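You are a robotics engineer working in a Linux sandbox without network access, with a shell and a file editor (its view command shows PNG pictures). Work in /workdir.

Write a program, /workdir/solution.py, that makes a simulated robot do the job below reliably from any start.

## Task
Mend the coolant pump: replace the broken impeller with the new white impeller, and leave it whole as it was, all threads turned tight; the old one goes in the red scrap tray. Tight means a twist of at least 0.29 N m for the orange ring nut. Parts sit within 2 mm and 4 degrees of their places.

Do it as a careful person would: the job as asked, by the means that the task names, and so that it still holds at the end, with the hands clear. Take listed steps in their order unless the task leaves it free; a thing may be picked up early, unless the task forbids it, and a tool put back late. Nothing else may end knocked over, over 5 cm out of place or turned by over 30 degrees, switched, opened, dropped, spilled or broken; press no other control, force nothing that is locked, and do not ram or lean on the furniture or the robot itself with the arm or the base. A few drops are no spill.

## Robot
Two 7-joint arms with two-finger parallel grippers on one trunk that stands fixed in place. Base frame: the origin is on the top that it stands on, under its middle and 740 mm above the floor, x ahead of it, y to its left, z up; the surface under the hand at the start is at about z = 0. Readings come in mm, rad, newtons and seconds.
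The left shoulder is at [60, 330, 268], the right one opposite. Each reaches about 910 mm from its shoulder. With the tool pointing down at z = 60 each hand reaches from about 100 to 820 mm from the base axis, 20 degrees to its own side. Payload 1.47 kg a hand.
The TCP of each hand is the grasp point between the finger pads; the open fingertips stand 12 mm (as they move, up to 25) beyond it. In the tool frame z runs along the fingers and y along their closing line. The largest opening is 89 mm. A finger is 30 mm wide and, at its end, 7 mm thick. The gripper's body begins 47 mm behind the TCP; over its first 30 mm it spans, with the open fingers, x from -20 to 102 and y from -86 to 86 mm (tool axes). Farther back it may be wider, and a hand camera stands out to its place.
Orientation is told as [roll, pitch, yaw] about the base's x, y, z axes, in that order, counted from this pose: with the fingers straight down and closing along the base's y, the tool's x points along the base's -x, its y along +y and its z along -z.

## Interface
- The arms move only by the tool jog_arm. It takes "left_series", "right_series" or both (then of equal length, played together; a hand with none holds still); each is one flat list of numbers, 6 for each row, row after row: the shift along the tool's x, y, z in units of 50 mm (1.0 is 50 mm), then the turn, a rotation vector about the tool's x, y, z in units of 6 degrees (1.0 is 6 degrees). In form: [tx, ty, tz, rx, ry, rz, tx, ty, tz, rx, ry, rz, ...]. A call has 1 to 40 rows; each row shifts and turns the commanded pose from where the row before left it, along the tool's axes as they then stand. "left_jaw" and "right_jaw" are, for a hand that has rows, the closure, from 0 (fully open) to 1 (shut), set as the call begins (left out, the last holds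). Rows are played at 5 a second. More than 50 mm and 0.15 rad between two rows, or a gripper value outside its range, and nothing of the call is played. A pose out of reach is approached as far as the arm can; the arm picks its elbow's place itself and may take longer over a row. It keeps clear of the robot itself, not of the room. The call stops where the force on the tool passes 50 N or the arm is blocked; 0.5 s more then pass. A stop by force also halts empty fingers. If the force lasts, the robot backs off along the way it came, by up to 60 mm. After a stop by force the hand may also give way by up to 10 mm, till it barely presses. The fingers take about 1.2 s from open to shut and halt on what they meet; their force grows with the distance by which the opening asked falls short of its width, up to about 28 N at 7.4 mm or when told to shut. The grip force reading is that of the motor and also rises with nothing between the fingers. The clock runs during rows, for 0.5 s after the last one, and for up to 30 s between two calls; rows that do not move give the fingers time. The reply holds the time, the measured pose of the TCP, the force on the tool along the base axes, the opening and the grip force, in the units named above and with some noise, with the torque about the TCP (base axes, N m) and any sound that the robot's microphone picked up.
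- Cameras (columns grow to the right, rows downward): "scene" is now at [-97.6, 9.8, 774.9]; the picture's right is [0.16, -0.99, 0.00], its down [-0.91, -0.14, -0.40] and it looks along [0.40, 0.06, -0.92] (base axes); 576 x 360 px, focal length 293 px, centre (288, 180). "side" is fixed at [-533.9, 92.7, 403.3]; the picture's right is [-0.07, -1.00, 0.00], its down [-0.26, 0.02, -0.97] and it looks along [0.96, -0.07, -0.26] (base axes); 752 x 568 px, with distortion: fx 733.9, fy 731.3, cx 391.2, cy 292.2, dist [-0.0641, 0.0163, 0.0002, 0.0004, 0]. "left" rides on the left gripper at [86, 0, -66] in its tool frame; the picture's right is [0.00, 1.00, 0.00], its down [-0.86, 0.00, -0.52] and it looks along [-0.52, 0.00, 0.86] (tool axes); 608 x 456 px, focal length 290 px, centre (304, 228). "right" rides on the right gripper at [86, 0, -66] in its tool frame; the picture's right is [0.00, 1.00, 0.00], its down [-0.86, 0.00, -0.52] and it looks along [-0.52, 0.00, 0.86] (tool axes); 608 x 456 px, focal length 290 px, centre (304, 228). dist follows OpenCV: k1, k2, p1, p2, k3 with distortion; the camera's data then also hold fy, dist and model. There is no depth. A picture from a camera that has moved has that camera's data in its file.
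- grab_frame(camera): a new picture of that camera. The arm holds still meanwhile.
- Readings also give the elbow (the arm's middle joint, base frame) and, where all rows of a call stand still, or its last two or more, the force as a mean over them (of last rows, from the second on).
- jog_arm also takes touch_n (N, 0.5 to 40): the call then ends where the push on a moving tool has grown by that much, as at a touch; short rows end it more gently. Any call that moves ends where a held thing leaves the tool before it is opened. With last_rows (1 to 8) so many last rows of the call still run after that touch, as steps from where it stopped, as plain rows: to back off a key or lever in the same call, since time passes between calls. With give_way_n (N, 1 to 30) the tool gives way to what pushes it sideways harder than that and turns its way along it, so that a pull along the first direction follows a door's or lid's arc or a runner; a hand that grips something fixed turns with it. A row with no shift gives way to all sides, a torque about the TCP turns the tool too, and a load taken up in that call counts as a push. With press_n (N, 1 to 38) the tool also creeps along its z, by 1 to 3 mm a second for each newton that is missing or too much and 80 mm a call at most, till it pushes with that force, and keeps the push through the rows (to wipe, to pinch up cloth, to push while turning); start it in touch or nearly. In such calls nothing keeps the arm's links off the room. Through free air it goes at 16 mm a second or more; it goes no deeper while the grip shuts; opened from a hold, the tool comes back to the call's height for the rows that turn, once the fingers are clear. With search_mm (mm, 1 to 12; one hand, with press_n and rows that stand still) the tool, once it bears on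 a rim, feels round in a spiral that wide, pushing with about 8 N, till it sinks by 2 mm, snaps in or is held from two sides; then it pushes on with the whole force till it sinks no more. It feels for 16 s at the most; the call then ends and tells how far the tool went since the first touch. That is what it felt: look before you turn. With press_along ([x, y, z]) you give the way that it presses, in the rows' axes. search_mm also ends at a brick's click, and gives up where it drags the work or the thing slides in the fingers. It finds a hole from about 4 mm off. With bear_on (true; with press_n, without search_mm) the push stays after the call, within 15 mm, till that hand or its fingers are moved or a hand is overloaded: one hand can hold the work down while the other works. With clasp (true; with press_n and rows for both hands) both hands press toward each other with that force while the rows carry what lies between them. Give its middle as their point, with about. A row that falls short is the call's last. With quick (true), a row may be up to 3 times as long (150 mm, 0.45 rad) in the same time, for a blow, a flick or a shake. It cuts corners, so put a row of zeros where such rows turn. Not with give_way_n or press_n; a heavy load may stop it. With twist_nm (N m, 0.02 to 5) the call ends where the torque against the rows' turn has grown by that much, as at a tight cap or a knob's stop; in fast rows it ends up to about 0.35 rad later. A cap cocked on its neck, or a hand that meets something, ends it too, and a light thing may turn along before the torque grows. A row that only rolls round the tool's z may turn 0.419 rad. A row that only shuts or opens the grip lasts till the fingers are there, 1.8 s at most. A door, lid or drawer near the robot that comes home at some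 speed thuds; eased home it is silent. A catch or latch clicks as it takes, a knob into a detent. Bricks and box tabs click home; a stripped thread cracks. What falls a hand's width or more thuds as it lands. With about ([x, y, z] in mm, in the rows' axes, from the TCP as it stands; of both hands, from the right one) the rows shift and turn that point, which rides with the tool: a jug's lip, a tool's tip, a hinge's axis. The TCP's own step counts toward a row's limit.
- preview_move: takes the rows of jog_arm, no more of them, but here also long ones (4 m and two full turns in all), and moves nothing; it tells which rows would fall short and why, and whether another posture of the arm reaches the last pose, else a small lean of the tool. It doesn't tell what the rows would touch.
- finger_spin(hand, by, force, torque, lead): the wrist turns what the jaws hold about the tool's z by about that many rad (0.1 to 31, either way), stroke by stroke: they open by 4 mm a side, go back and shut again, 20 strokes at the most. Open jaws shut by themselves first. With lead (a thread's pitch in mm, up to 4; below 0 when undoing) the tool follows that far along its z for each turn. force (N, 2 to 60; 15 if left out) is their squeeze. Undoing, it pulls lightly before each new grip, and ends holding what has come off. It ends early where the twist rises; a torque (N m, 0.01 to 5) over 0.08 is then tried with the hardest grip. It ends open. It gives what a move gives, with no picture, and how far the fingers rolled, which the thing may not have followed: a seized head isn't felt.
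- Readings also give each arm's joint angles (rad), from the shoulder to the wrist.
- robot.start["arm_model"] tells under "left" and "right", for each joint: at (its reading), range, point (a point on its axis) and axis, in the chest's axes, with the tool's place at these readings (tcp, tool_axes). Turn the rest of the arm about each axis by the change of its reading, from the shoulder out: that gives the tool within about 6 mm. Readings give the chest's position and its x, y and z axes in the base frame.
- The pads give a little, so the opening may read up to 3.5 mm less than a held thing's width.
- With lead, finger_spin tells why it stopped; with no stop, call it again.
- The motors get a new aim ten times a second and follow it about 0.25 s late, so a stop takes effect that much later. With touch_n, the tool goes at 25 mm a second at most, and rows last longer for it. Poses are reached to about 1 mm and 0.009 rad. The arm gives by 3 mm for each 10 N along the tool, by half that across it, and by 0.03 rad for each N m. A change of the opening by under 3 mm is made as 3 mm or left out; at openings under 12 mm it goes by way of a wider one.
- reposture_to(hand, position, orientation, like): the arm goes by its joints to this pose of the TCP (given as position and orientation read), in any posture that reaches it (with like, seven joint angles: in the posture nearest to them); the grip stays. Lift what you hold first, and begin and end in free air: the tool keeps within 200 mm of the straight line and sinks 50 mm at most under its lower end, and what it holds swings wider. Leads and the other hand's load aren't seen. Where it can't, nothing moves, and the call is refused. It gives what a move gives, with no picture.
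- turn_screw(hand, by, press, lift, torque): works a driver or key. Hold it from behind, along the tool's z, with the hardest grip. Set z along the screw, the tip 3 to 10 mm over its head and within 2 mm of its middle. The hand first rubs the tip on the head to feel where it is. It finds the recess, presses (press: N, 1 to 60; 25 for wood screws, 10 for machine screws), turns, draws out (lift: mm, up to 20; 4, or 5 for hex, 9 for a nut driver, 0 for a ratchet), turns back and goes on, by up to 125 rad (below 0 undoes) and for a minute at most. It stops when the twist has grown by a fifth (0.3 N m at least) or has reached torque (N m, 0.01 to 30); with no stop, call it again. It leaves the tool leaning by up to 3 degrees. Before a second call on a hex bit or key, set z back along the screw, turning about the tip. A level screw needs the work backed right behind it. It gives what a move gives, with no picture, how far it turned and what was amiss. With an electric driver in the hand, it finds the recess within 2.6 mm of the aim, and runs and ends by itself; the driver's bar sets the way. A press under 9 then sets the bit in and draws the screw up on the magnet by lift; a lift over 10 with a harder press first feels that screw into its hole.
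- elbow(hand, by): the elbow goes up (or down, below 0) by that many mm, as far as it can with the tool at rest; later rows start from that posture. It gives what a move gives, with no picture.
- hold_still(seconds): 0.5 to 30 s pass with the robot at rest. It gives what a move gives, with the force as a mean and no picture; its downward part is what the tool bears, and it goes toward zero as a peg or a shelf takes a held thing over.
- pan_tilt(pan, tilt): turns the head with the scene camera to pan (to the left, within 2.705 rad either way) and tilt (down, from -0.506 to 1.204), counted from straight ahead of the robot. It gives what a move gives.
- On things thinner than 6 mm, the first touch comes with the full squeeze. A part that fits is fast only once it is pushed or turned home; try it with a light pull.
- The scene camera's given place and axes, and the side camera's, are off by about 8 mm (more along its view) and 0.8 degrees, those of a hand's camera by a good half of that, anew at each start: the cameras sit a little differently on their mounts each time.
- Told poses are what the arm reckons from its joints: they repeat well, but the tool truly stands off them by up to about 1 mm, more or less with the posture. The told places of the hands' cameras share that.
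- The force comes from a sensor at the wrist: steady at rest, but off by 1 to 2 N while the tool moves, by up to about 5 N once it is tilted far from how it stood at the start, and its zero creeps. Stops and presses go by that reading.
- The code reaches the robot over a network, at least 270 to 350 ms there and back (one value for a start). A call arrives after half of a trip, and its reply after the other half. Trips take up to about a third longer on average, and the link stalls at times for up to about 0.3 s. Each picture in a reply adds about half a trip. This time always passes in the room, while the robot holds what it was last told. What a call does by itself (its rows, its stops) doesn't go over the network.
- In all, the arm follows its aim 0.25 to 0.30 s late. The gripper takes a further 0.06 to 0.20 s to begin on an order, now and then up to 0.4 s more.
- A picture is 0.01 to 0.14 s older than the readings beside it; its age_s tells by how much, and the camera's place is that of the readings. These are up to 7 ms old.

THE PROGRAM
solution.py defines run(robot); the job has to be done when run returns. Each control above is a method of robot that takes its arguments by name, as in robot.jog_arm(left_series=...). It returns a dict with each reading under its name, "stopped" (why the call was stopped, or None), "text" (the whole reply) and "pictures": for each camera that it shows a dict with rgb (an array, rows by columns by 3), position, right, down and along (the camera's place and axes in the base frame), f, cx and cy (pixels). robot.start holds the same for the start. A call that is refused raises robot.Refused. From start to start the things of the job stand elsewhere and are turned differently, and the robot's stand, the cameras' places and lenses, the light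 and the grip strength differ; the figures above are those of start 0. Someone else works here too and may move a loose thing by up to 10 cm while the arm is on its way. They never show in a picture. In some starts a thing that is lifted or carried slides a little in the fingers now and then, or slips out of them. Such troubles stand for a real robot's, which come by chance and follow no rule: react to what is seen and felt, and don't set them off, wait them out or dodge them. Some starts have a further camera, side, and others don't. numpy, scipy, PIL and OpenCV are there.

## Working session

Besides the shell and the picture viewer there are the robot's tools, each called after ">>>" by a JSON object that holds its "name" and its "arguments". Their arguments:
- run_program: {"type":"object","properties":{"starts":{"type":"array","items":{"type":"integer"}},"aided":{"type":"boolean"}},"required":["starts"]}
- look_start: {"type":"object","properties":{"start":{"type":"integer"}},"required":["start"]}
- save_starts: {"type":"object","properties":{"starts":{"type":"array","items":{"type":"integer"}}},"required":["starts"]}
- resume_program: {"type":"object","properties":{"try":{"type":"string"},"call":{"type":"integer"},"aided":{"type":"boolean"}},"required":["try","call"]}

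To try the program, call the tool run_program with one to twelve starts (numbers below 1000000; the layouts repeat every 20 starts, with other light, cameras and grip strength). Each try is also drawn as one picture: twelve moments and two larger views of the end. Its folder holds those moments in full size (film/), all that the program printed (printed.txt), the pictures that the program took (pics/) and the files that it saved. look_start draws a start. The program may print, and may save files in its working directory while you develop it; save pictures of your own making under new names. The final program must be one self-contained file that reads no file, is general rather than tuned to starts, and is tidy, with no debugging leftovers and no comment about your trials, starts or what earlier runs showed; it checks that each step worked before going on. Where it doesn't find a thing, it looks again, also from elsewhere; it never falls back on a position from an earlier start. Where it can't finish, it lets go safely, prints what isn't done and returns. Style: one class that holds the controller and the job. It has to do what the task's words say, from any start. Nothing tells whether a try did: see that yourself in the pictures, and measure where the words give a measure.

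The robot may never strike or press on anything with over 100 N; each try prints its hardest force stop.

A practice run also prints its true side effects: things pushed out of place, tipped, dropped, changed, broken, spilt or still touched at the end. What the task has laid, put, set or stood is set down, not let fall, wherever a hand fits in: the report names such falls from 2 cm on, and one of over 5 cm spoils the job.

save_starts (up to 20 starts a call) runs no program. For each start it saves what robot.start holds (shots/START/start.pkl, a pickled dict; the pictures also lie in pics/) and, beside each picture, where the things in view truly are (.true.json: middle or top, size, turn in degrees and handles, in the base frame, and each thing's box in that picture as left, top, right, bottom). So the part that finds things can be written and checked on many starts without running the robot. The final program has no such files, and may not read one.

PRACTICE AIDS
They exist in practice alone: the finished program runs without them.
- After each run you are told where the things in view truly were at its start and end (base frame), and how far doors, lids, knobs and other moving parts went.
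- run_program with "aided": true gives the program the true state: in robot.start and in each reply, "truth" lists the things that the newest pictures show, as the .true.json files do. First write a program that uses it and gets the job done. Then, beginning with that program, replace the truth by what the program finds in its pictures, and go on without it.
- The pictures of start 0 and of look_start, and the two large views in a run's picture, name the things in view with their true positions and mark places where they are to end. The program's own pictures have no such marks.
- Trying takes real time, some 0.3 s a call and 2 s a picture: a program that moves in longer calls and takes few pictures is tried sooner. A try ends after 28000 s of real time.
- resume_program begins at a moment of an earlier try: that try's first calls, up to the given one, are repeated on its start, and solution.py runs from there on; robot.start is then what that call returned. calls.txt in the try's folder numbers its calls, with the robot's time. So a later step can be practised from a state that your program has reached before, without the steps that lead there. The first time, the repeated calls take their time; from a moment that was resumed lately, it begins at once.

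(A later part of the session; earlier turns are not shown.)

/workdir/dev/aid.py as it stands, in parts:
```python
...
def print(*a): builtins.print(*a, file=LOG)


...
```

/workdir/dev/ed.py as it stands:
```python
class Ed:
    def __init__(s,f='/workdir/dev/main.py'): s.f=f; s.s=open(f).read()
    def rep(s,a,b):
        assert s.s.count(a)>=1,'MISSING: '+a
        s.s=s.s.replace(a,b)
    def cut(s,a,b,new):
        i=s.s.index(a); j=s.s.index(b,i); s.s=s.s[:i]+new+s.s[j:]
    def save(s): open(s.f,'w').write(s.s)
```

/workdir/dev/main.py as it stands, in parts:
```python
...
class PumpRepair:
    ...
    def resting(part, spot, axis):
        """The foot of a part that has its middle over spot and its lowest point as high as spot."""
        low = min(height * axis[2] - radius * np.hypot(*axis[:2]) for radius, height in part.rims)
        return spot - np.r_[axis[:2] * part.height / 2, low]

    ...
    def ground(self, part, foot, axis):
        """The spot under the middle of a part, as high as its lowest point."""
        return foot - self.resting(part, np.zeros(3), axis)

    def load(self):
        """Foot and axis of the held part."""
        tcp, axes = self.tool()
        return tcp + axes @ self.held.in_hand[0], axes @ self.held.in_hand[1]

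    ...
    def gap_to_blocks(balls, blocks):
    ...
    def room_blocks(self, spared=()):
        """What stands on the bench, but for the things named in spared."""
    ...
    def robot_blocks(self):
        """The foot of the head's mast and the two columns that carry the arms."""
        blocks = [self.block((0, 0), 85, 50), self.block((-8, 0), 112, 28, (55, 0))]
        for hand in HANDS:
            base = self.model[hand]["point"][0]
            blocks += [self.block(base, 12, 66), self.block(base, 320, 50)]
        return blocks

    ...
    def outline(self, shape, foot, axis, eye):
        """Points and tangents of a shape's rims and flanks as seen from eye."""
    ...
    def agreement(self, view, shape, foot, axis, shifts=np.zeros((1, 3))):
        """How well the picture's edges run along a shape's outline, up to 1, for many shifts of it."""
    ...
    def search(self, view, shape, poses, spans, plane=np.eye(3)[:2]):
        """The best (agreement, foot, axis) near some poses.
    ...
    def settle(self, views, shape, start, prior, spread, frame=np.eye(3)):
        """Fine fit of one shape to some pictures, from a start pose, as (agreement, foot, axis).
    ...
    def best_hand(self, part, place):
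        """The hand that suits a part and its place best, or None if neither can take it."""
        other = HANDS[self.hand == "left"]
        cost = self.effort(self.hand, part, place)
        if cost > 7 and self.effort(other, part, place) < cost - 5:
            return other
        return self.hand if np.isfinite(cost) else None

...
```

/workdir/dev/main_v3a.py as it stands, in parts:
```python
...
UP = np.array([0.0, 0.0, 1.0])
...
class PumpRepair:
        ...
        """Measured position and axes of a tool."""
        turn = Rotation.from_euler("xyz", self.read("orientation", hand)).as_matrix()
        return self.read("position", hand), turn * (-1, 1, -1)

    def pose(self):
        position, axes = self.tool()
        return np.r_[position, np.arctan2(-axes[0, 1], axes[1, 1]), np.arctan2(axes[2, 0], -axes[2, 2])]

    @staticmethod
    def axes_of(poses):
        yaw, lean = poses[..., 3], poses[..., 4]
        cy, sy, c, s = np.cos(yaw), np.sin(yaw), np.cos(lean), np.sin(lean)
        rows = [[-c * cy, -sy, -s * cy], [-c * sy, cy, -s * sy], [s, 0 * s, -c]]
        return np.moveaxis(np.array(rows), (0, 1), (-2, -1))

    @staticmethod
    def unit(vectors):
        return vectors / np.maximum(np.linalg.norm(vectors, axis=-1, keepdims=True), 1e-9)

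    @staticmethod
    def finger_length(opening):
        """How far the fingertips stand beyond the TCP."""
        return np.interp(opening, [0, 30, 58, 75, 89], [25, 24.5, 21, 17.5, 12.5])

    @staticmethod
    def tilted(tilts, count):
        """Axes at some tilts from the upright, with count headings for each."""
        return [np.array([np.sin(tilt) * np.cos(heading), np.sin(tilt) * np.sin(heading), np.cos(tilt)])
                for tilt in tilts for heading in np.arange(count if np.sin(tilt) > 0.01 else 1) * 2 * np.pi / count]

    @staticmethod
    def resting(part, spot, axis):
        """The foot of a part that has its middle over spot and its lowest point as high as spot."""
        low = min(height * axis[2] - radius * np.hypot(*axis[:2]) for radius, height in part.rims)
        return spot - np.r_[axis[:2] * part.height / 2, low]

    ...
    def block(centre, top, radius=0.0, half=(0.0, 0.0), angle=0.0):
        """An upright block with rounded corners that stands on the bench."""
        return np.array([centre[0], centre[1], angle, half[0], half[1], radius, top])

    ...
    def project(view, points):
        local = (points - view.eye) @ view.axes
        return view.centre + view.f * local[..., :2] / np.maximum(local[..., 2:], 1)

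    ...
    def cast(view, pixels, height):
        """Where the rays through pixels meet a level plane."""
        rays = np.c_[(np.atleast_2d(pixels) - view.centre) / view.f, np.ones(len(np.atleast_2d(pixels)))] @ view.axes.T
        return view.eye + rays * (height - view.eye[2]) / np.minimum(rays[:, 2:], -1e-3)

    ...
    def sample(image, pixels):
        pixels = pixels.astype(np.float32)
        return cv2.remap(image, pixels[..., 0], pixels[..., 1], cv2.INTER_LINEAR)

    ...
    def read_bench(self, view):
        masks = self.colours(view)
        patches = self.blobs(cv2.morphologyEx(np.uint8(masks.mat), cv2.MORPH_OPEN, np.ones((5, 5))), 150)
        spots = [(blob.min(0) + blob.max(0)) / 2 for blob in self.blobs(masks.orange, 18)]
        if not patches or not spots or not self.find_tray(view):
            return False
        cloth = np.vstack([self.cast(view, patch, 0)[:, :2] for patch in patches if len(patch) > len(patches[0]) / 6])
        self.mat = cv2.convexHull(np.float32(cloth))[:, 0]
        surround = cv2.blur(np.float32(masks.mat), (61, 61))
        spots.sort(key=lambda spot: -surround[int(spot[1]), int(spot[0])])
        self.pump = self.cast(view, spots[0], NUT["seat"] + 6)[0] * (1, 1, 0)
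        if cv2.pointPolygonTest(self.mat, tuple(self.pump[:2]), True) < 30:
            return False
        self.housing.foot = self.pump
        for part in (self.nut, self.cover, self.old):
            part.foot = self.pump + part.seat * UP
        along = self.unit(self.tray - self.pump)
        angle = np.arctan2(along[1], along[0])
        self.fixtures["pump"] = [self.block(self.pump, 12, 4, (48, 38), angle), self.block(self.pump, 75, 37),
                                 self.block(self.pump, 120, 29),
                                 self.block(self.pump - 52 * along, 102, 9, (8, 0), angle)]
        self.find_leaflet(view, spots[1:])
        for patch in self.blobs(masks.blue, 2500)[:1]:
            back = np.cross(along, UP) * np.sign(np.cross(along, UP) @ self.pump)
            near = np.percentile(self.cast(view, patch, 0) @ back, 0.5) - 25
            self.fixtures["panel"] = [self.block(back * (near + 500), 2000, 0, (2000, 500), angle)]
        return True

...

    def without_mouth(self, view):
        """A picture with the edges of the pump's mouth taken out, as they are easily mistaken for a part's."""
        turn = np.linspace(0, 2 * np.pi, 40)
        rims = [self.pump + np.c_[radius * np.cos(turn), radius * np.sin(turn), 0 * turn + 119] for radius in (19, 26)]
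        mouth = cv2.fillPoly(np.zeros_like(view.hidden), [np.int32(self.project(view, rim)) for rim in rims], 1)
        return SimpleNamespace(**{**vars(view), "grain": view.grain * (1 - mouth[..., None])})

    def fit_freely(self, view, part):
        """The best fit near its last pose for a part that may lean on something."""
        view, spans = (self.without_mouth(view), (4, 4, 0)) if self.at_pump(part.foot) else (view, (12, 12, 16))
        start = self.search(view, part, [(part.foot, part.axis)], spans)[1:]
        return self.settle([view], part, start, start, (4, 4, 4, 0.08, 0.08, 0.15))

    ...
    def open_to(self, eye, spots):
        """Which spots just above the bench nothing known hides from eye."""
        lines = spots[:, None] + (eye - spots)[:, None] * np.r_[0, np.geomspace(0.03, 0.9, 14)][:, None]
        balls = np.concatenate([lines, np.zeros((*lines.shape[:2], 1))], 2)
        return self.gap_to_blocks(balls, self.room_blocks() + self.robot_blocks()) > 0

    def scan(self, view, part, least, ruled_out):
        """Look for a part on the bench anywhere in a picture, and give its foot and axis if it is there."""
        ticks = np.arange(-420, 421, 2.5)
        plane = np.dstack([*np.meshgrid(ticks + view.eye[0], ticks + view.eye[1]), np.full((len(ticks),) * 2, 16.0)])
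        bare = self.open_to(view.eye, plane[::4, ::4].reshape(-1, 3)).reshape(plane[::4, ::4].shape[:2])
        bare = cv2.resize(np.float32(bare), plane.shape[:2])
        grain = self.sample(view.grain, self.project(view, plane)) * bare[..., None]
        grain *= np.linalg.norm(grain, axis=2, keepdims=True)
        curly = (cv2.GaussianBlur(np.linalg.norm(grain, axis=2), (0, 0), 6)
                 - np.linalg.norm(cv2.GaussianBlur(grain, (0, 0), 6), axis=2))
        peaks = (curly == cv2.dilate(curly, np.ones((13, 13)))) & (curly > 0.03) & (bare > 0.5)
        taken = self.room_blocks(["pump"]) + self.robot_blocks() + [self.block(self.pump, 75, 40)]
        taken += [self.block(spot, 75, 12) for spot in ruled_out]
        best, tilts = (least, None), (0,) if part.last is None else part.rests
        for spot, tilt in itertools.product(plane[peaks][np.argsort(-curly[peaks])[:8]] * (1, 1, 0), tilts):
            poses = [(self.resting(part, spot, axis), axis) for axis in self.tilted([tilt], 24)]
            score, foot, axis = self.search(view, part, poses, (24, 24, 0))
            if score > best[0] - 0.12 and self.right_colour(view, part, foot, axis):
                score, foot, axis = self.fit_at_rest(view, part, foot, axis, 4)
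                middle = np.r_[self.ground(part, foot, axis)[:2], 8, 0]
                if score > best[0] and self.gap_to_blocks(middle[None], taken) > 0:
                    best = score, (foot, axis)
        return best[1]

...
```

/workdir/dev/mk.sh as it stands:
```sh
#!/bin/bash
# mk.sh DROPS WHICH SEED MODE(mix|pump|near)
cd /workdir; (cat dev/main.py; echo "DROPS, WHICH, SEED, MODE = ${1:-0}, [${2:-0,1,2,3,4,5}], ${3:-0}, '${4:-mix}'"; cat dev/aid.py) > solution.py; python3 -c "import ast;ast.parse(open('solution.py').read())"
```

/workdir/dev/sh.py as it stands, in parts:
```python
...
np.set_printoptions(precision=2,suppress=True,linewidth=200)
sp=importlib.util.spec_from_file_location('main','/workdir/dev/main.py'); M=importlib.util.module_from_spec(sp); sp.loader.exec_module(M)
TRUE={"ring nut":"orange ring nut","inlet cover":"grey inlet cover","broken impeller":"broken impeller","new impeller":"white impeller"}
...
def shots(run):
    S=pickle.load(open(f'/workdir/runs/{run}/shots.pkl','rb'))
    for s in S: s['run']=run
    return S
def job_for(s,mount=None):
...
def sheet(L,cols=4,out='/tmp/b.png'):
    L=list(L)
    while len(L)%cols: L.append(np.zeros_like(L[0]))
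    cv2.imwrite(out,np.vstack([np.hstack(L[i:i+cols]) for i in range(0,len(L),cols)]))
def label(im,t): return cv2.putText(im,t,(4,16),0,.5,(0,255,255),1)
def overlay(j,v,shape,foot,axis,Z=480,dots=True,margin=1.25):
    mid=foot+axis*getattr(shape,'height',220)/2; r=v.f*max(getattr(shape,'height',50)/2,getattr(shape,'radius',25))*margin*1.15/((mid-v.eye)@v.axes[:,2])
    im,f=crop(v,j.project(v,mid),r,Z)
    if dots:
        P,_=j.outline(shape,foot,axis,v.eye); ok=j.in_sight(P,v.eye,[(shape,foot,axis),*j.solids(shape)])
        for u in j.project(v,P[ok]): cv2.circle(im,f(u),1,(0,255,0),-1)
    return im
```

View /tmp/b.png

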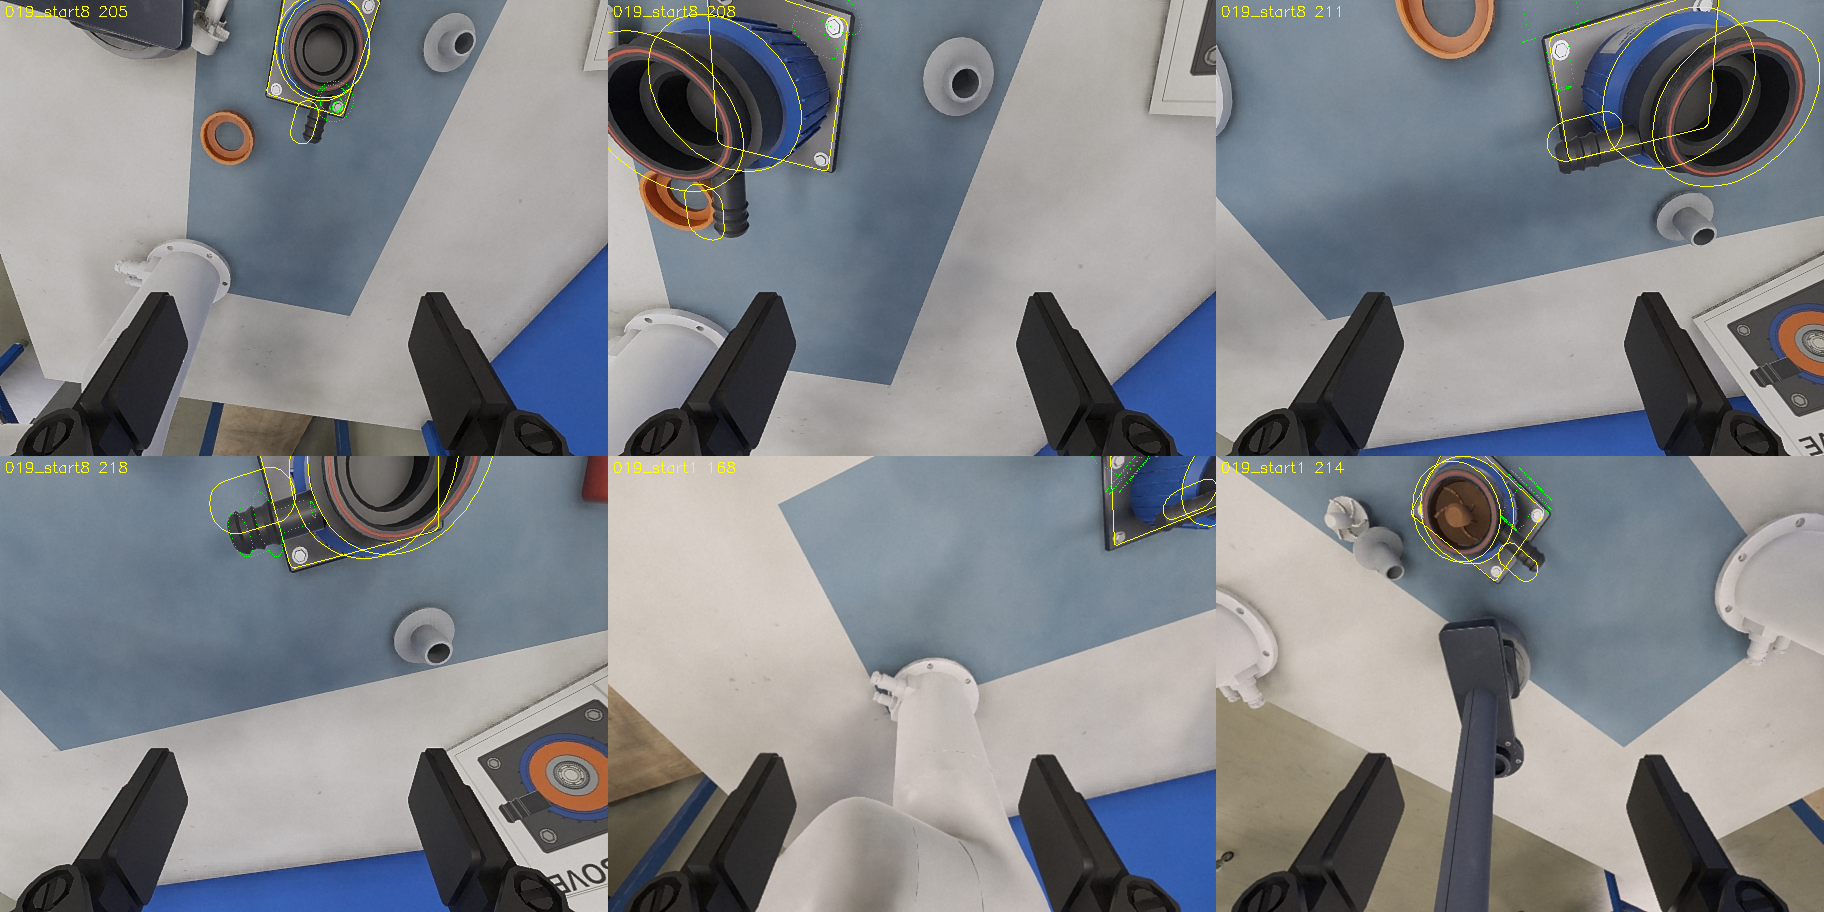

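```bash
cd /workdir; cat > /tmp/e.py <<'E'
import sys; sys.path.insert(0,'/workdir/dev')
from ed import Ed
e=Ed()
e.rep("self.block(self.pump - 52 * along, 102, 9, (8, 0), angle)]","self.block(self.pump - 42 * along + 11 * np.cross(along, UP), 102, 9, (18, 0), angle)]")
e.cut('''    def without_mouth(''','''    def fit_freely(''','''    @staticmethod
    def weighted(view, weights):
        """A picture whose edges count only as much as weights tell for each pixel."""
        return SimpleNamespace(**{**vars(view), "grain": view.grain * weights[..., None]})

    def without_mouth(self, view):
        """A picture with the edges of the pump's mouth taken out, as they are easily mistaken for a part's."""
        turn = np.linspace(0, 2 * np.pi, 40)
        rims = [self.pump + np.c_[radius * np.cos(turn), radius * np.sin(turn), 0 * turn + 119] for radius in (19, 26)]
        mouth = cv2.fillPoly(np.zeros_like(view.hidden), [np.int32(self.project(view, rim)) for rim in rims], 1)
        return self.weighted(view, 1 - mouth)

    def without_known(self, view):
        """A picture with the edges of all that is known to stand on the bench taken out."""
        rows, columns = view.hidden.shape
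        pixels = np.dstack(np.meshgrid(np.arange(2, columns, 4), np.arange(2, rows, 4)))
        bare = self.open_to(view.eye, self.cast(view, pixels.reshape(-1, 2), 8)).reshape(pixels.shape[:2])
        return self.weighted(view, cv2.resize(cv2.erode(np.float32(bare), np.ones((3, 3))), (columns, rows)))

''')
e.cut('''        bare = self.open_to(view.eye, plane[::4''','''        grain *= np.linalg.norm''','''        view = self.without_known(view)
        grain = self.sample(view.grain, self.project(view, plane))
''')
e.rep(" & (curly > 0.03) & (bare > 0.5)"," & (curly > 0.03)")
e.rep('''        """Which spots just above the bench nothing known hides from eye."""
        lines = spots[:, None] + (eye - spots)[:, None] * np.r_[0, np.geomspace(0.03, 0.9, 14)][:, None]
''','''        """Which spots just above the bench nothing known hides from eye."""
        lines = spots[:, None] + (eye - spots)[:, None] * np.linspace(0, 0.95, 24)[:, None] ** 1.5
''')
e.save()
E
python3 /tmp/e.py; cat > /tmp/v13.py <<'E'
import sys,time,glob,os; sys.path.insert(0,'/workdir/dev')
from sh import *
import sh
sp=importlib.util.spec_from_file_location('old','/workdir/dev/main_v3a.py'); O=importlib.util.module_from_spec(sp); sp.loader.exec_module(O)
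from collections import Counter
part,parts=int(sys.argv[1]),int(sys.argv[2]); C=Counter(); k=0
def fix(j):
    along=j.unit(j.tray-j.pump); j.fixtures['pump'][3]=j.block(j.pump-42*along+11*np.cross(along,M.UP),102,9,(18,0),np.arctan2(along[1],along[0]))
for run in sorted(os.path.basename(r) for r in glob.glob('runs/01[689]_*')):
    S=[s for s in shots(run) if 'follow_up' in s['by']]
    for s in S[:14]:
        k+=1
        if k%parts!=part: continue
        res=[]
        for mod in (O,M):
            sh.M=mod; j,v=job_for(s); p=next(p for p in j.parts if p.foot is None and p is not j.held); first=p is j.new and s['n']<45; p.last=None if first else j.pump
            t=time.time()
            if mod is M: fix(j); r=j.scan(v,p,(0,) if first else p.rests,p.faint+.12,[])
            else: r=j.scan(v,p,p.faint+.12,[])
            C[mod.__name__,'t']+=time.time()-t
            o=s['truth'].get(TRUE[p.name]); w='miss' if not r else 'hit' if o and np.linalg.norm(r[0]+r[1]*p.height/2-o['centre'])<15 else 'false'
            res.append(w); C[mod.__name__,w]+=1
        if res[0]=='hit' and res[1]!='hit' or res[1]=='false': print(run,s['n'],p.name[:3],res,o and o['centre'],r and (r[0]+r[1]*p.height/2).round())
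print(sorted(C.items()))
E
(timeout 570 python3 /tmp/v13.py 0 2 > /tmp/o0 2>&1 &  timeout 570 python3 /tmp/v13.py 1 2 > /tmp/o1 2>&1; wait); cat /tmp/o0 /tmp/o1
```

```text
016_start3 72 rin ['hit', 'miss'] [212.0, 63.0, 14.0] None
019_start10 197 new ['false', 'false'] [264.0, 326.0, 20.0] [282. 320.  17.]
019_start10 221 new ['false', 'false'] [264.0, 326.0, 20.0] [269. 308.  17.]
019_start16 159 new ['hit', 'miss'] [-31.0, 60.0, 20.0] None
019_start19 147 new ['false', 'false'] [35.0, -102.0, 27.0] [-234.   88.   18.]
[(('main', 'false'), 3), (('main', 'hit'), 77), (('main', 'miss'), 26), (('main', 't'), 158.06684136390686), (('old', 'false'), 8), (('old', 'hit'), 79), (('old', 'miss'), 19), (('old', 't'), 138.80343103408813)]
016_start3 69 rin ['hit', 'miss'] [212.0, 63.0, 14.0] None
019_start16 155 new ['hit', 'miss'] [-31.0, 60.0, 20.0] None
[(('main', 'hit'), 83), (('main', 'miss'), 24), (('main', 't'), 153.20635414123535), (('old', 'false'), 6), (('old', 'hit'), 82), (('old', 'miss'), 19), (('old', 't'), 132.7571575641632)]
```

```bash
cd /workdir; cat > /tmp/v14.py <<'E'
import sys,time; sys.path.insert(0,'/workdir/dev')
from sh import *
def fix(j):
    along=j.unit(j.tray-j.pump); j.fixtures['pump'][3]=j.block(j.pump-42*along+11*np.cross(along,M.UP),102,9,(18,0),np.arctan2(along[1],along[0]))
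L=[]
for run,ns in (('016_start3',(69,72)),('019_start16',(155,159)),('019_start10',(197,221)),('019_start8',(205,218)),('019_start1',(108,115,195,199))):
  for s in [s for s in shots(run) if s['n'] in ns]:
    j,v=job_for(s); fix(j); p=next((p for p in j.parts if p.foot is None and p is not j.held),j.new); p.last=j.pump; p.foot=None
    r=j.scan(v,p,p.rests+M.PROPPED,p.faint+.04,[]); w=j.without_known(v); m=np.linalg.norm(w.grain,axis=2)<.5*np.linalg.norm(v.grain,axis=2)
    o=s['truth'][TRUE[p.name]]; v.rgb=v.rgb.copy(); v.rgb[m,1]//=2
    print(run,s['n'],o['centre'],o['tilt'],r and ((r[0]+r[1]*p.height/2).round(),j.agreement(w,p,*r),j.agreement(v,p,*r)))
    L.append(label(overlay(j,v,p,*(r or (np.array(o['centre'])-p.height/2*M.UP,M.UP)),300,bool(r),2.5),f"{run} {s['n']}"))
sheet(L,6)
E
python3 /tmp/v14.py
```

```text
016_start3 69 [212.0, 63.0, 14.0] 169 (array([209.,  62.,   9.]), array([0.62]), array([0.86]))
016_start3 72 [212.0, 63.0, 14.0] 169 (array([213.,  64.,   9.]), array([0.61]), array([0.77]))
019_start16 155 [-31.0, 60.0, 20.0] 75 (array([-27.,  75.,  14.]), array([0.47]), array([0.58]))
019_start16 159 [-31.0, 60.0, 20.0] 75 (array([-33.,  64.,  12.]), array([0.49]), array([0.54]))
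019_start10 197 [264.0, 326.0, 20.0] 75 (array([282., 320.,  17.]), array([0.54]), array([0.54]))
019_start10 221 [264.0, 326.0, 20.0] 75 (array([272., 301.,  24.]), array([0.79]), array([0.79]))
019_start8 205 [67.0, -2.0, 20.0] 75 None
019_start8 218 [67.0, -2.0, 20.0] 75 None
019_start1 108 [127.0, 86.0, 28.0] 54 None
019_start1 115 [127.0, 86.0, 28.0] 54 None
019_start1 195 [127.0, 86.0, 28.0] 54 None
019_start1 199 [127.0, 86.0, 28.0] 54 None
```

View /tmp/b.png

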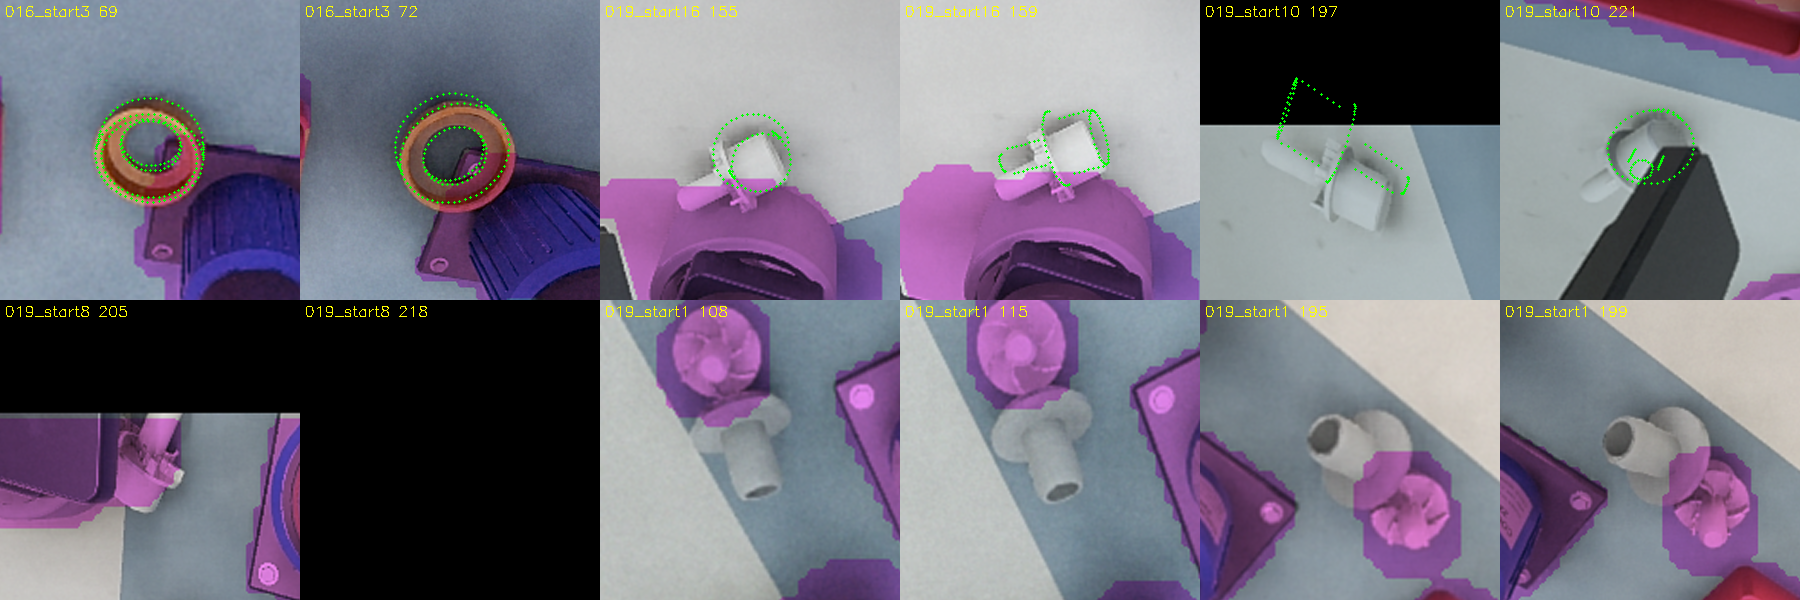

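```bash
cd /workdir; cat > /tmp/e.py <<'E'
import sys; sys.path.insert(0,'/workdir/dev')
from ed import Ed
e=Ed()
e.rep('''"""A picture with the edges of all that is known to stand on the bench taken out."""''','''"""A picture with the edges of all that is known to stand on the bench toned down."""''')
e.rep("cv2.resize(cv2.erode(np.float32(bare), np.ones((3, 3))), (columns, rows))","cv2.resize(np.where(bare, 1, 0.35).astype(np.float32), (columns, rows))")
e.save()
E
python3 /tmp/e.py; python3 /tmp/v14.py; (timeout 500 python3 /tmp/v13.py 0 2 > /tmp/o0 2>&1 &  timeout 500 python3 /tmp/v13.py 1 2 > /tmp/o1 2>&1; wait); cat /tmp/o0 /tmp/o1
```

```text
016_start3 69 [212.0, 63.0, 14.0] 169 (array([209.,  62.,   9.]), array([0.76]), array([0.86]))
016_start3 72 [212.0, 63.0, 14.0] 169 (array([208.,  60.,   1.]), array([0.76]), array([0.88]))
019_start16 155 [-31.0, 60.0, 20.0] 75 (array([-32.,  58.,  20.]), array([0.57]), array([0.72]))
019_start16 159 [-31.0, 60.0, 20.0] 75 (array([-32.,  59.,  20.]), array([0.57]), array([0.73]))
019_start10 197 [264.0, 326.0, 20.0] 75 (array([282., 320.,  17.]), array([0.54]), array([0.54]))
019_start10 221 [264.0, 326.0, 20.0] 75 (array([272., 301.,  24.]), array([0.79]), array([0.79]))
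019_start8 205 [67.0, -2.0, 20.0] 75 (array([ 52., -55.,  20.]), array([0.35]), array([0.35]))
019_start8 218 [67.0, -2.0, 20.0] 75 None
019_start1 108 [127.0, 86.0, 28.0] 54 None
019_start1 115 [127.0, 86.0, 28.0] 54 (array([-253., -108.,   16.]), array([0.64]), array([0.64]))
019_start1 195 [127.0, 86.0, 28.0] 54 (array([125.,  86.,  33.]), array([0.64]), array([0.71]))
019_start1 199 [127.0, 86.0, 28.0] 54 (array([126.,  86.,  29.]), array([0.64]), array([0.71]))
019_start10 197 new ['false', 'false'] [264.0, 326.0, 20.0] [282. 320.  17.]
019_start10 221 new ['false', 'false'] [264.0, 326.0, 20.0] [269. 308.  17.]
019_start16 152 new ['false', 'false'] [-31.0, 60.0, 20.0] [-16.  75.  17.]
019_start19 147 new ['false', 'false'] [35.0, -102.0, 27.0] [-230.   84.   17.]
[(('main', 'false'), 4), (('main', 'hit'), 79), (('main', 'miss'), 23), (('main', 't'), 177.61348390579224), (('old', 'false'), 8), (('old', 'hit'), 79), (('old', 'miss'), 19), (('old', 't'), 145.5210542678833)]
019_start10 218 new ['false', 'false'] [264.0, 326.0, 20.0] [247. 104.  17.]
[(('main', 'false'), 1), (('main', 'hit'), 84), (('main', 'miss'), 22), (('main', 't'), 170.5978138446808), (('old', 'false'), 6), (('old', 'hit'), 82), (('old', 'miss'), 19), (('old', 't'), 139.08126854896545)]
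```

```bash
cd /workdir; cat > /tmp/e.py <<'E'
import sys; sys.path.insert(0,'/workdir/dev')
from ed import Ed
e=Ed()
e.rep('''        start = self.search(view, part, [(foot, axis)], spans)[1:]
        return self.settle([view], part, start, start, (4, 4, 4, 0.08, 0.08, 0.15))
''','''        start = self.search(view, part, [(foot, axis)], spans)[1:]
        score, foot, axis = self.settle([view], part, start, start, (4, 4, 4, 0.08, 0.08, 0.15))
        sunk = max(-self.ground(part, foot, axis)[2], 0)
        return score, foot + (view.eye - foot) * sunk / (view.eye - foot)[2], axis
''')
e.save()
E
python3 /tmp/e.py; cat > /tmp/v15.py <<'E'
import sys,time; sys.path.insert(0,'/workdir/dev'); sys.path.insert(0,'/tmp')
from sh import *
rng=np.random.default_rng(int(sys.argv[1])); out=[]; T=time.time()
while time.time()-T<float(sys.argv[2]):
    k=int(rng.choice([0,1,2,3,4,5,8,10,13,15,16,19])); S=shots(f'019_start{k}'); s=[s for s in S if s['n']>24][0]
    j,v=job_for(s); j.model=pickle.load(open(f"/workdir/shots/{k}/start.pkl",'rb'))['arm_model']
    along=j.unit(j.tray-j.pump); j.fixtures['pump'][3]=j.block(j.pump-42*along+11*np.cross(along,M.UP),102,9,(18,0),np.arctan2(along[1],along[0]))
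    for p in j.parts: p.foot=None
    j.held=None; j.hand=j.turner
    for _ in range(4):
        p=[j.nut,j.cover,j.new,j.old][rng.integers(4)]; tilt=rng.choice(p.rests); 
        if p is j.nut: tilt=rng.choice([0,np.pi])
        h=rng.uniform(0,6.28); axis=np.array([np.sin(tilt)*np.cos(h),np.sin(tilt)*np.sin(h),np.cos(tilt)])
        while True:
            a=rng.uniform(0,6.28); spot=j.pump+rng.uniform(60,170)*np.array([np.cos(a),np.sin(a),0]); foot=j.resting(p,spot,axis)
            P,_=j.outline(p,foot,axis,np.array([0,0,1000.])); B=np.c_[P,0*P[:,0]][None]
            real=j.room_blocks(['leaflet'])+[j.block((0,0),85,46)]+j.robot_blocks()[2:]
            if j.gap_to_blocks(B,real)[0]>-1: break
        p.foot,p.axis=foot,axis; j.rough=False; j.leans=M.LEANS; how='shank'
        if not j.best_hand(p,None if False else 'bench'):
            j.rough,j.leans=axis[2]<.95,M.LEANS+M.MORE_LEANS; how='more' if j.best_hand(p,'bench') else 'NONE'
        out.append((k,p.name,foot,axis,how,spot,j.pump)); p.foot=None
pickle.dump(out,open(f'/tmp/mc{sys.argv[1]}.pkl','wb'))
E
(python3 /tmp/v15.py 1 420 & python3 /tmp/v15.py 2 420; wait); python3 - <<'E'
import pickle,numpy as np
from collections import Counter
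O=sum((pickle.load(open(f'/tmp/mc{i}.pkl','rb')) for i in (1,2)),[])
print(Counter(o[4] for o in O))
for o in O:
    if o[4]=='NONE': print(o[0],o[1][:3],o[5][:2].round(),'mast',round(np.hypot(*o[5][:2])),'pump',round(np.linalg.norm(o[5]-o[6])),'tilt',round(np.degrees(np.arccos(o[3][2]))))
E
```

```text
Counter({'shank': 324, 'more': 129, 'NONE': 51})
3 bro [86.  6.] mast 86 pump 83 tilt 75
4 bro [88.  1.] mast 88 pump 70 tilt 0
4 bro [ 63. -23.] mast 67 pump 93 tilt 0
5 bro [ 67. -22.] mast 71 pump 164 tilt 0
1 new [68.  5.] mast 68 pump 90 tilt 75
3 new [71. 39.] mast 81 pump 106 tilt 0
19 inl [83. 22.] mast 86 pump 115 tilt 0
3 new [114.  25.] mast 117 pump 60 tilt 75
19 inl [105.  -0.] mast 105 pump 83 tilt 114
0 inl [126. -11.] mast 127 pump 120 tilt 114
10 inl [65. 36.] mast 75 pump 161 tilt 0
19 inl [ 51. -71.] mast 88 pump 122 tilt 114
2 inl [77. -9.] mast 77 pump 163 tilt 114
2 rin [120.  25.] mast 123 pump 111 tilt 180
0 new [137.  22.] mast 139 pump 95 tilt 121
3 rin [70. 38.] mast 80 pump 106 tilt 180
1 bro [88. 31.] mast 93 pump 82 tilt 75
0 inl [156.  -3.] mast 156 pump 91 tilt 114
4 bro [74. 29.] mast 80 pump 92 tilt 121
2 rin [384.  68.] mast 390 pump 158 tilt 180
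2 bro [391.  17.] mast 391 pump 169 tilt 0
2 rin [121.  39.] mast 127 pump 107 tilt 0
19 bro [ 84. -27.] mast 88 pump 90 tilt 0
13 new [136.  31.] mast 139 pump 94 tilt 75
13 inl [104.  15.] mast 105 pump 130 tilt 114
5 bro [111. -86.] mast 140 pump 87 tilt 121
5 new [ 124. -221.] mast 253 pump 85 tilt 75
19 rin [76. 19.] mast 79 pump 118 tilt 180
19 bro [ 59. -61.] mast 85 pump 112 tilt 75
3 rin [ 73. -48.] mast 87 pump 107 tilt 180
5 bro [ 67. -38.] mast 76 pump 153 tilt 0
2 rin [300.  27.] mast 301 pump 79 tilt 180
2 bro [334.   6.] mast 334 pump 119 tilt 121
5 bro [ 49. -56.] mast 74 pump 153 tilt 75
5 bro [ 117. -257.] mast 282 pump 119 tilt 121
8 new [ 78. -16.] mast 79 pump 94 tilt 0
5 rin [  86. -238.] mast 253 pump 121 tilt 0
13 bro [394.  49.] mast 397 pump 168 tilt 121
0 new [163.  16.] mast 164 pump 75 tilt 121
3 new [ 75. -30.] mast 81 pump 99 tilt 75
4 new [28. 62.] mast 68 pump 150 tilt 0
2 bro [340. -10.] mast 340 pump 131 tilt 121
4 inl [71. 17.] mast 73 pump 90 tilt 0
2 inl [384.  39.] mast 386 pump 158 tilt 0
8 new [111.  24.] mast 114 pump 63 tilt 0
8 rin [ 99. -60.] mast 116 pump 94 tilt 180
13 new [319. 132.] mast 345 pump 119 tilt 121
0 new [133.   6.] mast 133 pump 105 tilt 121
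15 inl [ 93. -26.] mast 96 pump 80 tilt 114
2 inl [366.  16.] mast 366 pump 145 tilt 114
8 inl [99. 15.] mast 100 pump 73 tilt 0
```

```bash
cd /workdir; python3 dev/t_fake.py 3 2>&1 | tail -5 | cut -c1-200; dev/mk.sh 2 0,1,2,3,4,5 5 mix; cat dev/rep.sh; awk 'length>120{print FILENAME": "FNR": "length}' dev/main.py
```

```text
START 3
r [170, 0] c1.5  | W 309 | W 309 | W 309 | W 309 | r [289, 150] c0.8  | r [170, 0] c-0.0  | r [289, 45] c0.9  | r [170, 0] c2.2  | r [170, 220] c0.6  | r [198, -134] c6.1 t-28 | r [173, -1] c1.5 t-28 
time 302 cpu 14
#!/bin/bash
# rep.sh RUN : mishaps and oddities per start
for d in /workdir/runs/$1_start*; do echo "--- $(basename $d) $(grep -c '== STEP' $d/log.txt) steps $(tail -1 $d/log.txt | cut -c1-8)"; grep -h "Mishap\|FAILED\|on pump\|INJECTED\|REFUSED\|NONE\|first touch\|Could not\|Error${2:+\|$2}" $d/log.txt | cut -c1-${W:-150} | head -${N:-12}; done
dev/main.py: 486: 121
dev/main.py: 915: 121
```

>>> {"name": "run_program", "arguments": {"starts": [20,21,23,25,26,27,28,29,31,34,37,38], "aided": true}}

```text
start 20: the program ran to its end; ended at 301 s after 154 calls; force stops 0; side effects: none; picture: runs/020_start20/film.png
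truly, at the start (base frame, mm): white impeller middle [103.0, -179.0, 27.0], turned -156.0 degrees; grey inlet cover middle [226.0, 57.0, 135.0], turned -135.0 degrees; orange ring nut middle [226.0, 57.0, 120.0], turned -135.0 degrees; broken impeller middle [226.0, 57.0, 111.0], turned -135.0 degrees; red scrap tray top [382.0, 212.0, 4.0], turned -135.0 degrees; red scrap tray middle [382.0, 212.0, 15.0], turned -135.0 degrees; leaflet middle [591.0, 56.0, 133.0], turned -139.0 degrees
truly, at the end (base frame, mm): white impeller middle [375.0, -117.0, 18.0], turned 130.0 degrees; grey inlet cover middle [198.0, -147.0, 21.0], turned -135.0 degrees; orange ring nut middle [208.0, -326.0, 9.0], turned 177.0 degrees; broken impeller middle [384.0, 216.0, 31.0], turned -135.0 degrees; red scrap tray top [382.0, 212.0, 4.0], turned -135.0 degrees; leaflet middle [591.0, 56.0, 133.0], turned -139.0 degrees; red scrap tray middle [382.0, 212.0, 15.0], turned -135.0 degrees
CRASH TypeError: can't multiply sequence by non-int of type 'numpy.bool'

start 21: the program ran to its end; ended at 301 s after 161 calls; force stops 0; side effects: none; picture: runs/020_start21/film.png
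truly, at the start (base frame, mm): white impeller middle [162.0, 111.0, 27.0], turned 162.0 degrees; grey inlet cover middle [156.0, -14.0, 135.0], turned -135.0 degrees; orange ring nut middle [156.0, -14.0, 120.0], turned -135.0 degrees; red scrap tray top [311.0, 141.0, 4.0], turned -135.0 degrees; leaflet middle [562.0, 28.0, 133.0], turned -130.0 degrees; red scrap tray middle [311.0, 141.0, 15.0], turned -135.0 degrees
truly, at the end (base frame, mm): white impeller middle [304.0, 239.0, 20.0], turned 82.0 degrees; grey inlet cover middle [265.0, -238.0, 21.0], turned 86.0 degrees; orange ring nut middle [173.0, -170.0, 9.0], turned -70.0 degrees; broken impeller middle [308.0, 140.0, 31.0], turned -135.0 degrees; red scrap tray top [311.0, 141.0, 4.0], turned -135.0 degrees; red scrap tray middle [311.0, 141.0, 15.0], turned -135.0 degrees; leaflet middle [562.0, 28.0, 133.0], turned -130.0 degrees
CRASH TypeError: can't multiply sequence by non-int of type 'numpy.bool'

start 23: the program ran to its end; ended at 774 s after 419 calls; force stops 0; side effects: none; picture: runs/020_start23/film.png
truly, at the start (base frame, mm): white impeller middle [195.0, -133.0, 27.0], turned 155.0 degrees; grey inlet cover middle [170.0, 0.0, 135.0], turned -90.0 degrees; orange ring nut middle [170.0, 0.0, 120.0], turned -90.0 degrees; red scrap tray top [170.0, 220.0, 4.0], turned -90.0 degrees; leaflet middle [450.0, 357.0, 133.0], turned -64.0 degrees; red scrap tray middle [170.0, 220.0, 15.0], turned -90.0 degrees
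truly, at the end (base frame, mm): white impeller middle [170.0, 0.0, 111.0], turned 88.0 degrees; grey inlet cover middle [170.0, 0.0, 135.0], turned 120.0 degrees; orange ring nut middle [170.0, 0.0, 120.0], turned -96.0 degrees; broken impeller middle [168.0, 220.0, 31.0], turned -98.0 degrees; red scrap tray top [170.0, 219.0, 4.0], turned -90.0 degrees
done 774

start 25: the program ran to its end; ended at 260 s after 135 calls; force stops 0; side effects: none; picture: runs/020_start25/film.png
truly, at the start (base frame, mm): white impeller middle [55.0, -93.0, 27.0], turned 92.0 degrees; grey inlet cover middle [170.0, -150.0, 135.0], turned -90.0 degrees; orange ring nut middle [170.0, -150.0, 120.0], turned -90.0 degrees; red scrap tray top [170.0, 70.0, 4.0], turned -90.0 degrees; leaflet middle [442.0, 211.0, 133.0], turned -62.0 degrees; red scrap tray middle [170.0, 70.0, 15.0], turned -90.0 degrees
truly, at the end (base frame, mm): white impeller middle [101.0, -87.0, 20.0], turned -26.0 degrees; grey inlet cover middle [278.0, 50.0, 21.0], turned -88.0 degrees; orange ring nut middle [279.0, -41.0, 9.0], turned -67.0 degrees; broken impeller middle [168.0, 77.0, 31.0], turned 180.0 degrees; red scrap tray top [170.0, 70.0, 4.0], turned -90.0 degrees; red scrap tray middle [170.0, 70.0, 15.0], turned -90.0 degrees; leaflet middle [442.0, 211.0, 133.0], turned -62.0 degrees
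CRASH TypeError: can't multiply sequence by non-int of type 'numpy.bool'

start 26: the program ran to its end; ended at 579 s after 338 calls; force stops 0; side effects: none; picture: runs/020_start26/film.png
truly, at the start (base frame, mm): white impeller middle [173.0, -124.0, 27.0], turned 177.0 degrees; grey inlet cover middle [156.0, -14.0, 135.0], turned -135.0 degrees; orange ring nut middle [156.0, -14.0, 120.0], turned -135.0 degrees; red scrap tray top [311.0, 142.0, 4.0], turned -135.0 degrees; red scrap tray middle [311.0, 142.0, 15.0], turned -135.0 degrees; leaflet middle [598.0, 107.0, 133.0], turned -123.0 degrees
truly, at the end (base frame, mm): white impeller middle [156.0, -14.0, 111.0], turned 177.0 degrees; grey inlet cover middle [156.0, -14.0, 135.0], turned -139.0 degrees; orange ring nut middle [156.0, -14.0, 120.0], turned -45.0 degrees; broken impeller middle [313.0, 143.0, 24.0], turned 125.0 degrees; red scrap tray top [311.0, 142.0, 4.0], turned -135.0 degrees
done 579

start 27: the program ran to its end; ended at 780 s after 380 calls; force stops 0; side effects: none; picture: runs/020_start27/film.png
truly, at the start (base frame, mm): white impeller middle [151.0, 103.0, 27.0], turned 39.0 degrees; grey inlet cover middle [156.0, -14.0, 135.0], turned -135.0 degrees; orange ring nut middle [156.0, -14.0, 120.0], turned -135.0 degrees; red scrap tray top [311.0, 141.0, 4.0], turned -135.0 degrees; leaflet middle [571.0, 20.0, 133.0], turned -123.0 degrees; red scrap tray middle [311.0, 141.0, 15.0], turned -135.0 degrees
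truly, at the end (base frame, mm): white impeller middle [156.0, -14.0, 111.0], turned 69.0 degrees; grey inlet cover middle [155.0, -15.0, 135.0], turned -136.0 degrees; orange ring nut middle [273.0, -500.0, 9.0], turned 108.0 degrees; broken impeller middle [309.0, 140.0, 31.0], turned -135.0 degrees; red scrap tray top [311.0, 141.0, 4.0], turned -135.0 degrees
CRASH TypeError: can't multiply sequence by non-int of type 'numpy.bool'

start 28: the program ran to its end; ended at 600 s after 334 calls; force stops 0; side effects: none; picture: runs/020_start28/film.png
truly, at the start (base frame, mm): white impeller middle [236.0, -185.0, 27.0], turned 74.0 degrees; grey inlet cover middle [170.0, 0.0, 135.0], turned -90.0 degrees; orange ring nut middle [170.0, 0.0, 120.0], turned -90.0 degrees; red scrap tray top [170.0, 220.0, 4.0], turned -90.0 degrees; leaflet middle [427.0, 282.0, 133.0], turned -63.0 degrees; red scrap tray middle [170.0, 220.0, 15.0], turned -90.0 degrees
truly, at the end (base frame, mm): white impeller middle [170.0, 1.0, 111.0], turned 74.0 degrees; grey inlet cover middle [170.0, 0.0, 135.0], turned 8.0 degrees; orange ring nut middle [170.0, 0.0, 120.0], turned -124.0 degrees; broken impeller middle [168.0, 220.0, 31.0], turned 154.0 degrees; red scrap tray top [170.0, 220.0, 4.0], turned -90.0 degrees
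done 600

start 29: the program ran to its end; ended at 738 s after 412 calls; force stops 0; side effects: none; picture: runs/020_start29/film.png
truly, at the start (base frame, mm): white impeller middle [231.0, -103.0, 27.0], turned -12.0 degrees; grey inlet cover middle [170.0, 0.0, 135.0], turned -90.0 degrees; orange ring nut middle [170.0, 0.0, 120.0], turned -90.0 degrees; red scrap tray top [170.0, 220.0, 4.0], turned -90.0 degrees; leaflet middle [404.0, 376.0, 133.0], turned -81.0 degrees; red scrap tray middle [170.0, 220.0, 15.0], turned -90.0 degrees
truly, at the end (base frame, mm): white impeller middle [170.0, 0.0, 111.0], turned -12.0 degrees; grey inlet cover middle [170.0, 0.0, 135.0], turned 149.0 degrees; orange ring nut middle [170.0, 0.0, 120.0], turned -135.0 degrees; broken impeller middle [172.0, 224.0, 31.0], turned -120.0 degrees; red scrap tray top [170.0, 220.0, 4.0], turned -90.0 degrees
done 738

start 31: the program ran to its end; ended at 630 s after 378 calls; force stops 0; side effects: none; picture: runs/020_start31/film.png
truly, at the start (base frame, mm): white impeller middle [61.0, 82.0, 27.0], turned 72.0 degrees; grey inlet cover middle [226.0, 57.0, 135.0], turned -135.0 degrees; orange ring nut middle [226.0, 57.0, 120.0], turned -135.0 degrees; red scrap tray top [382.0, 212.0, 4.0], turned -135.0 degrees; leaflet middle [622.0, 60.0, 133.0], turned -131.0 degrees; red scrap tray middle [382.0, 212.0, 15.0], turned -135.0 degrees
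truly, at the end (base frame, mm): white impeller middle [227.0, 56.0, 111.0], turned -26.0 degrees; grey inlet cover middle [226.0, 57.0, 135.0], turned -141.0 degrees; orange ring nut middle [226.0, 57.0, 120.0], turned -102.0 degrees; broken impeller middle [380.0, 211.0, 31.0], turned -135.0 degrees; red scrap tray top [382.0, 212.0, 4.0], turned -135.0 degrees
done 630

start 34: the program ran to its end; ended at 993 s after 486 calls; force stops 0; side effects: none; picture: runs/020_start34/film.png
truly, at the start (base frame, mm): white impeller middle [128.0, 83.0, 27.0], turned 161.0 degrees; grey inlet cover middle [226.0, 57.0, 135.0], turned -135.0 degrees; orange ring nut middle [226.0, 57.0, 120.0], turned -135.0 degrees; red scrap tray top [382.0, 212.0, 4.0], turned -135.0 degrees; red scrap tray middle [382.0, 212.0, 15.0], turned -135.0 degrees
truly, at the end (base frame, mm): white impeller middle [226.0, 57.0, 111.0], turned 161.0 degrees; grey inlet cover middle [226.0, 56.0, 135.0], turned -135.0 degrees; orange ring nut middle [160.0, -122.0, 29.0], turned -51.0 degrees; broken impeller middle [385.0, 216.0, 31.0], turned -134.0 degrees; red scrap tray top [382.0, 212.0, 4.0], turned -135.0 degrees
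NOT DONE 993

start 37: the program ran to its end; ended at 1039 s after 565 calls; force stops 0; side effects: none; picture: runs/020_start37/film.png
truly, at the start (base frame, mm): white impeller middle [335.0, -81.0, 27.0], turned -87.0 degrees; grey inlet cover middle [170.0, -50.0, 135.0], turned -90.0 degrees; orange ring nut middle [170.0, -50.0, 120.0], turned -90.0 degrees; red scrap tray top [170.0, 170.0, 4.0], turned -90.0 degrees; leaflet middle [473.0, 185.0, 133.0], turned -73.0 degrees; red scrap tray middle [170.0, 170.0, 15.0], turned -90.0 degrees
truly, at the end (base frame, mm): white impeller middle [170.0, -50.0, 111.0], turned -87.0 degrees; grey inlet cover middle [170.0, -51.0, 135.0], turned -88.0 degrees; orange ring nut middle [170.0, -50.0, 120.0], turned 60.0 degrees; broken impeller middle [172.0, 172.0, 31.0], turned -112.0 degrees; red scrap tray top [170.0, 170.0, 4.0], turned -90.0 degrees
done 1039

start 38: the program ran to its end; ended at 330 s after 149 calls; force stops 0; side effects: none; picture: runs/020_start38/film.png
truly, at the start (base frame, mm): white impeller middle [310.0, -117.0, 27.0], turned -110.0 degrees; grey inlet cover middle [170.0, -50.0, 135.0], turned -90.0 degrees; orange ring nut middle [170.0, -50.0, 120.0], turned -90.0 degrees; red scrap tray top [170.0, 170.0, 4.0], turned -90.0 degrees; leaflet middle [494.0, 220.0, 133.0], turned -81.0 degrees; red scrap tray middle [170.0, 170.0, 15.0], turned -90.0 degrees
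truly, at the end (base frame, mm): white impeller middle [310.0, -117.0, 27.0], turned -110.0 degrees; grey inlet cover middle [177.0, -121.0, 21.0], turned 126.0 degrees; orange ring nut middle [288.0, 172.0, 9.0], turned -59.0 degrees; broken impeller middle [170.0, -50.0, 111.0], turned -90.0 degrees; red scrap tray top [170.0, 170.0, 4.0], turned -90.0 degrees
NOT DONE 329
```

```bash
cd /workdir; tail -9 runs/020_start20/log.txt | cut -c1-160; for r in 34 38; do echo "== $r"; grep -n "Mishap\|INJ\|FAILED\|best hand\|on pump\|Could" runs/020_start$r/log.txt | cut -c1-170 | tail -24; done
```

```text
    ~~~~~~~~~~^^^^^^^^^^^^^
  File "solution.py", line 1329, in fetch
    hand = self.best_hand(part, place)
  File "solution.py", line 1584, in best_hand
    if h != s.hand or s.rough: s.say("best hand", h, "ROUGH" * s.rough)
                                                     ~~~~~~~~^~~~~~~~~
TypeError: can't multiply sequence by non-int of type 'numpy.bool'

cpu 51.076873184
== 34
22:#60 t=120 INJECTED DROP mix ring nut [217.9 -31.9 214.5  -2.3   0.5]
24:Mishap: (let go on purpose).
27:#73 t=138 on pump False ring nut [0.28, 0.25, 0.23, 0.25] ([270.0, -9.0, 9.0], 180) cpu 9.9
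103:#244 t=507 INJECTED DROP mix ring nut [226.5 -31.1 191.   -0.2  -0.2]
105:Mishap: (let go on purpose).
108:#257 t=522 on pump False ring nut [0.25, 0.25, 0.25, 0.26] ([282.0, -38.0, 9.0], 180) cpu 6.8
205:Could not bring the ring nut to the pump. Not done: the ring nut is not set in the pump; the ring nut is not tightened.
== 38
31:#82 t=154 INJECTED DROP mix inlet cover [165.1 -68.6 217.3  -1.1  -0.5]
32:Mishap: (let go on purpose).
35:#97 t=172 on pump False inlet cover [0.17, 0.15, 0.18, 0.14] ([177.0, -121.0, 21.0], 180) cpu 7.0
70:Mishap: it found no way there; nothing moved.
73:Mishap: there is no clear way to the pump.
76:Mishap: there is no clear way to the pump.
79:Mishap: there is no clear way to the pump.
82:Mishap: there is no clear way to the pump.
86:Mishap: it found no way there; nothing moved.
87:Could not find the inlet cover. Not done: the broken impeller is not set in the tray; the new impeller is not set in the pump; the inlet cover is not set in the pump; 
```

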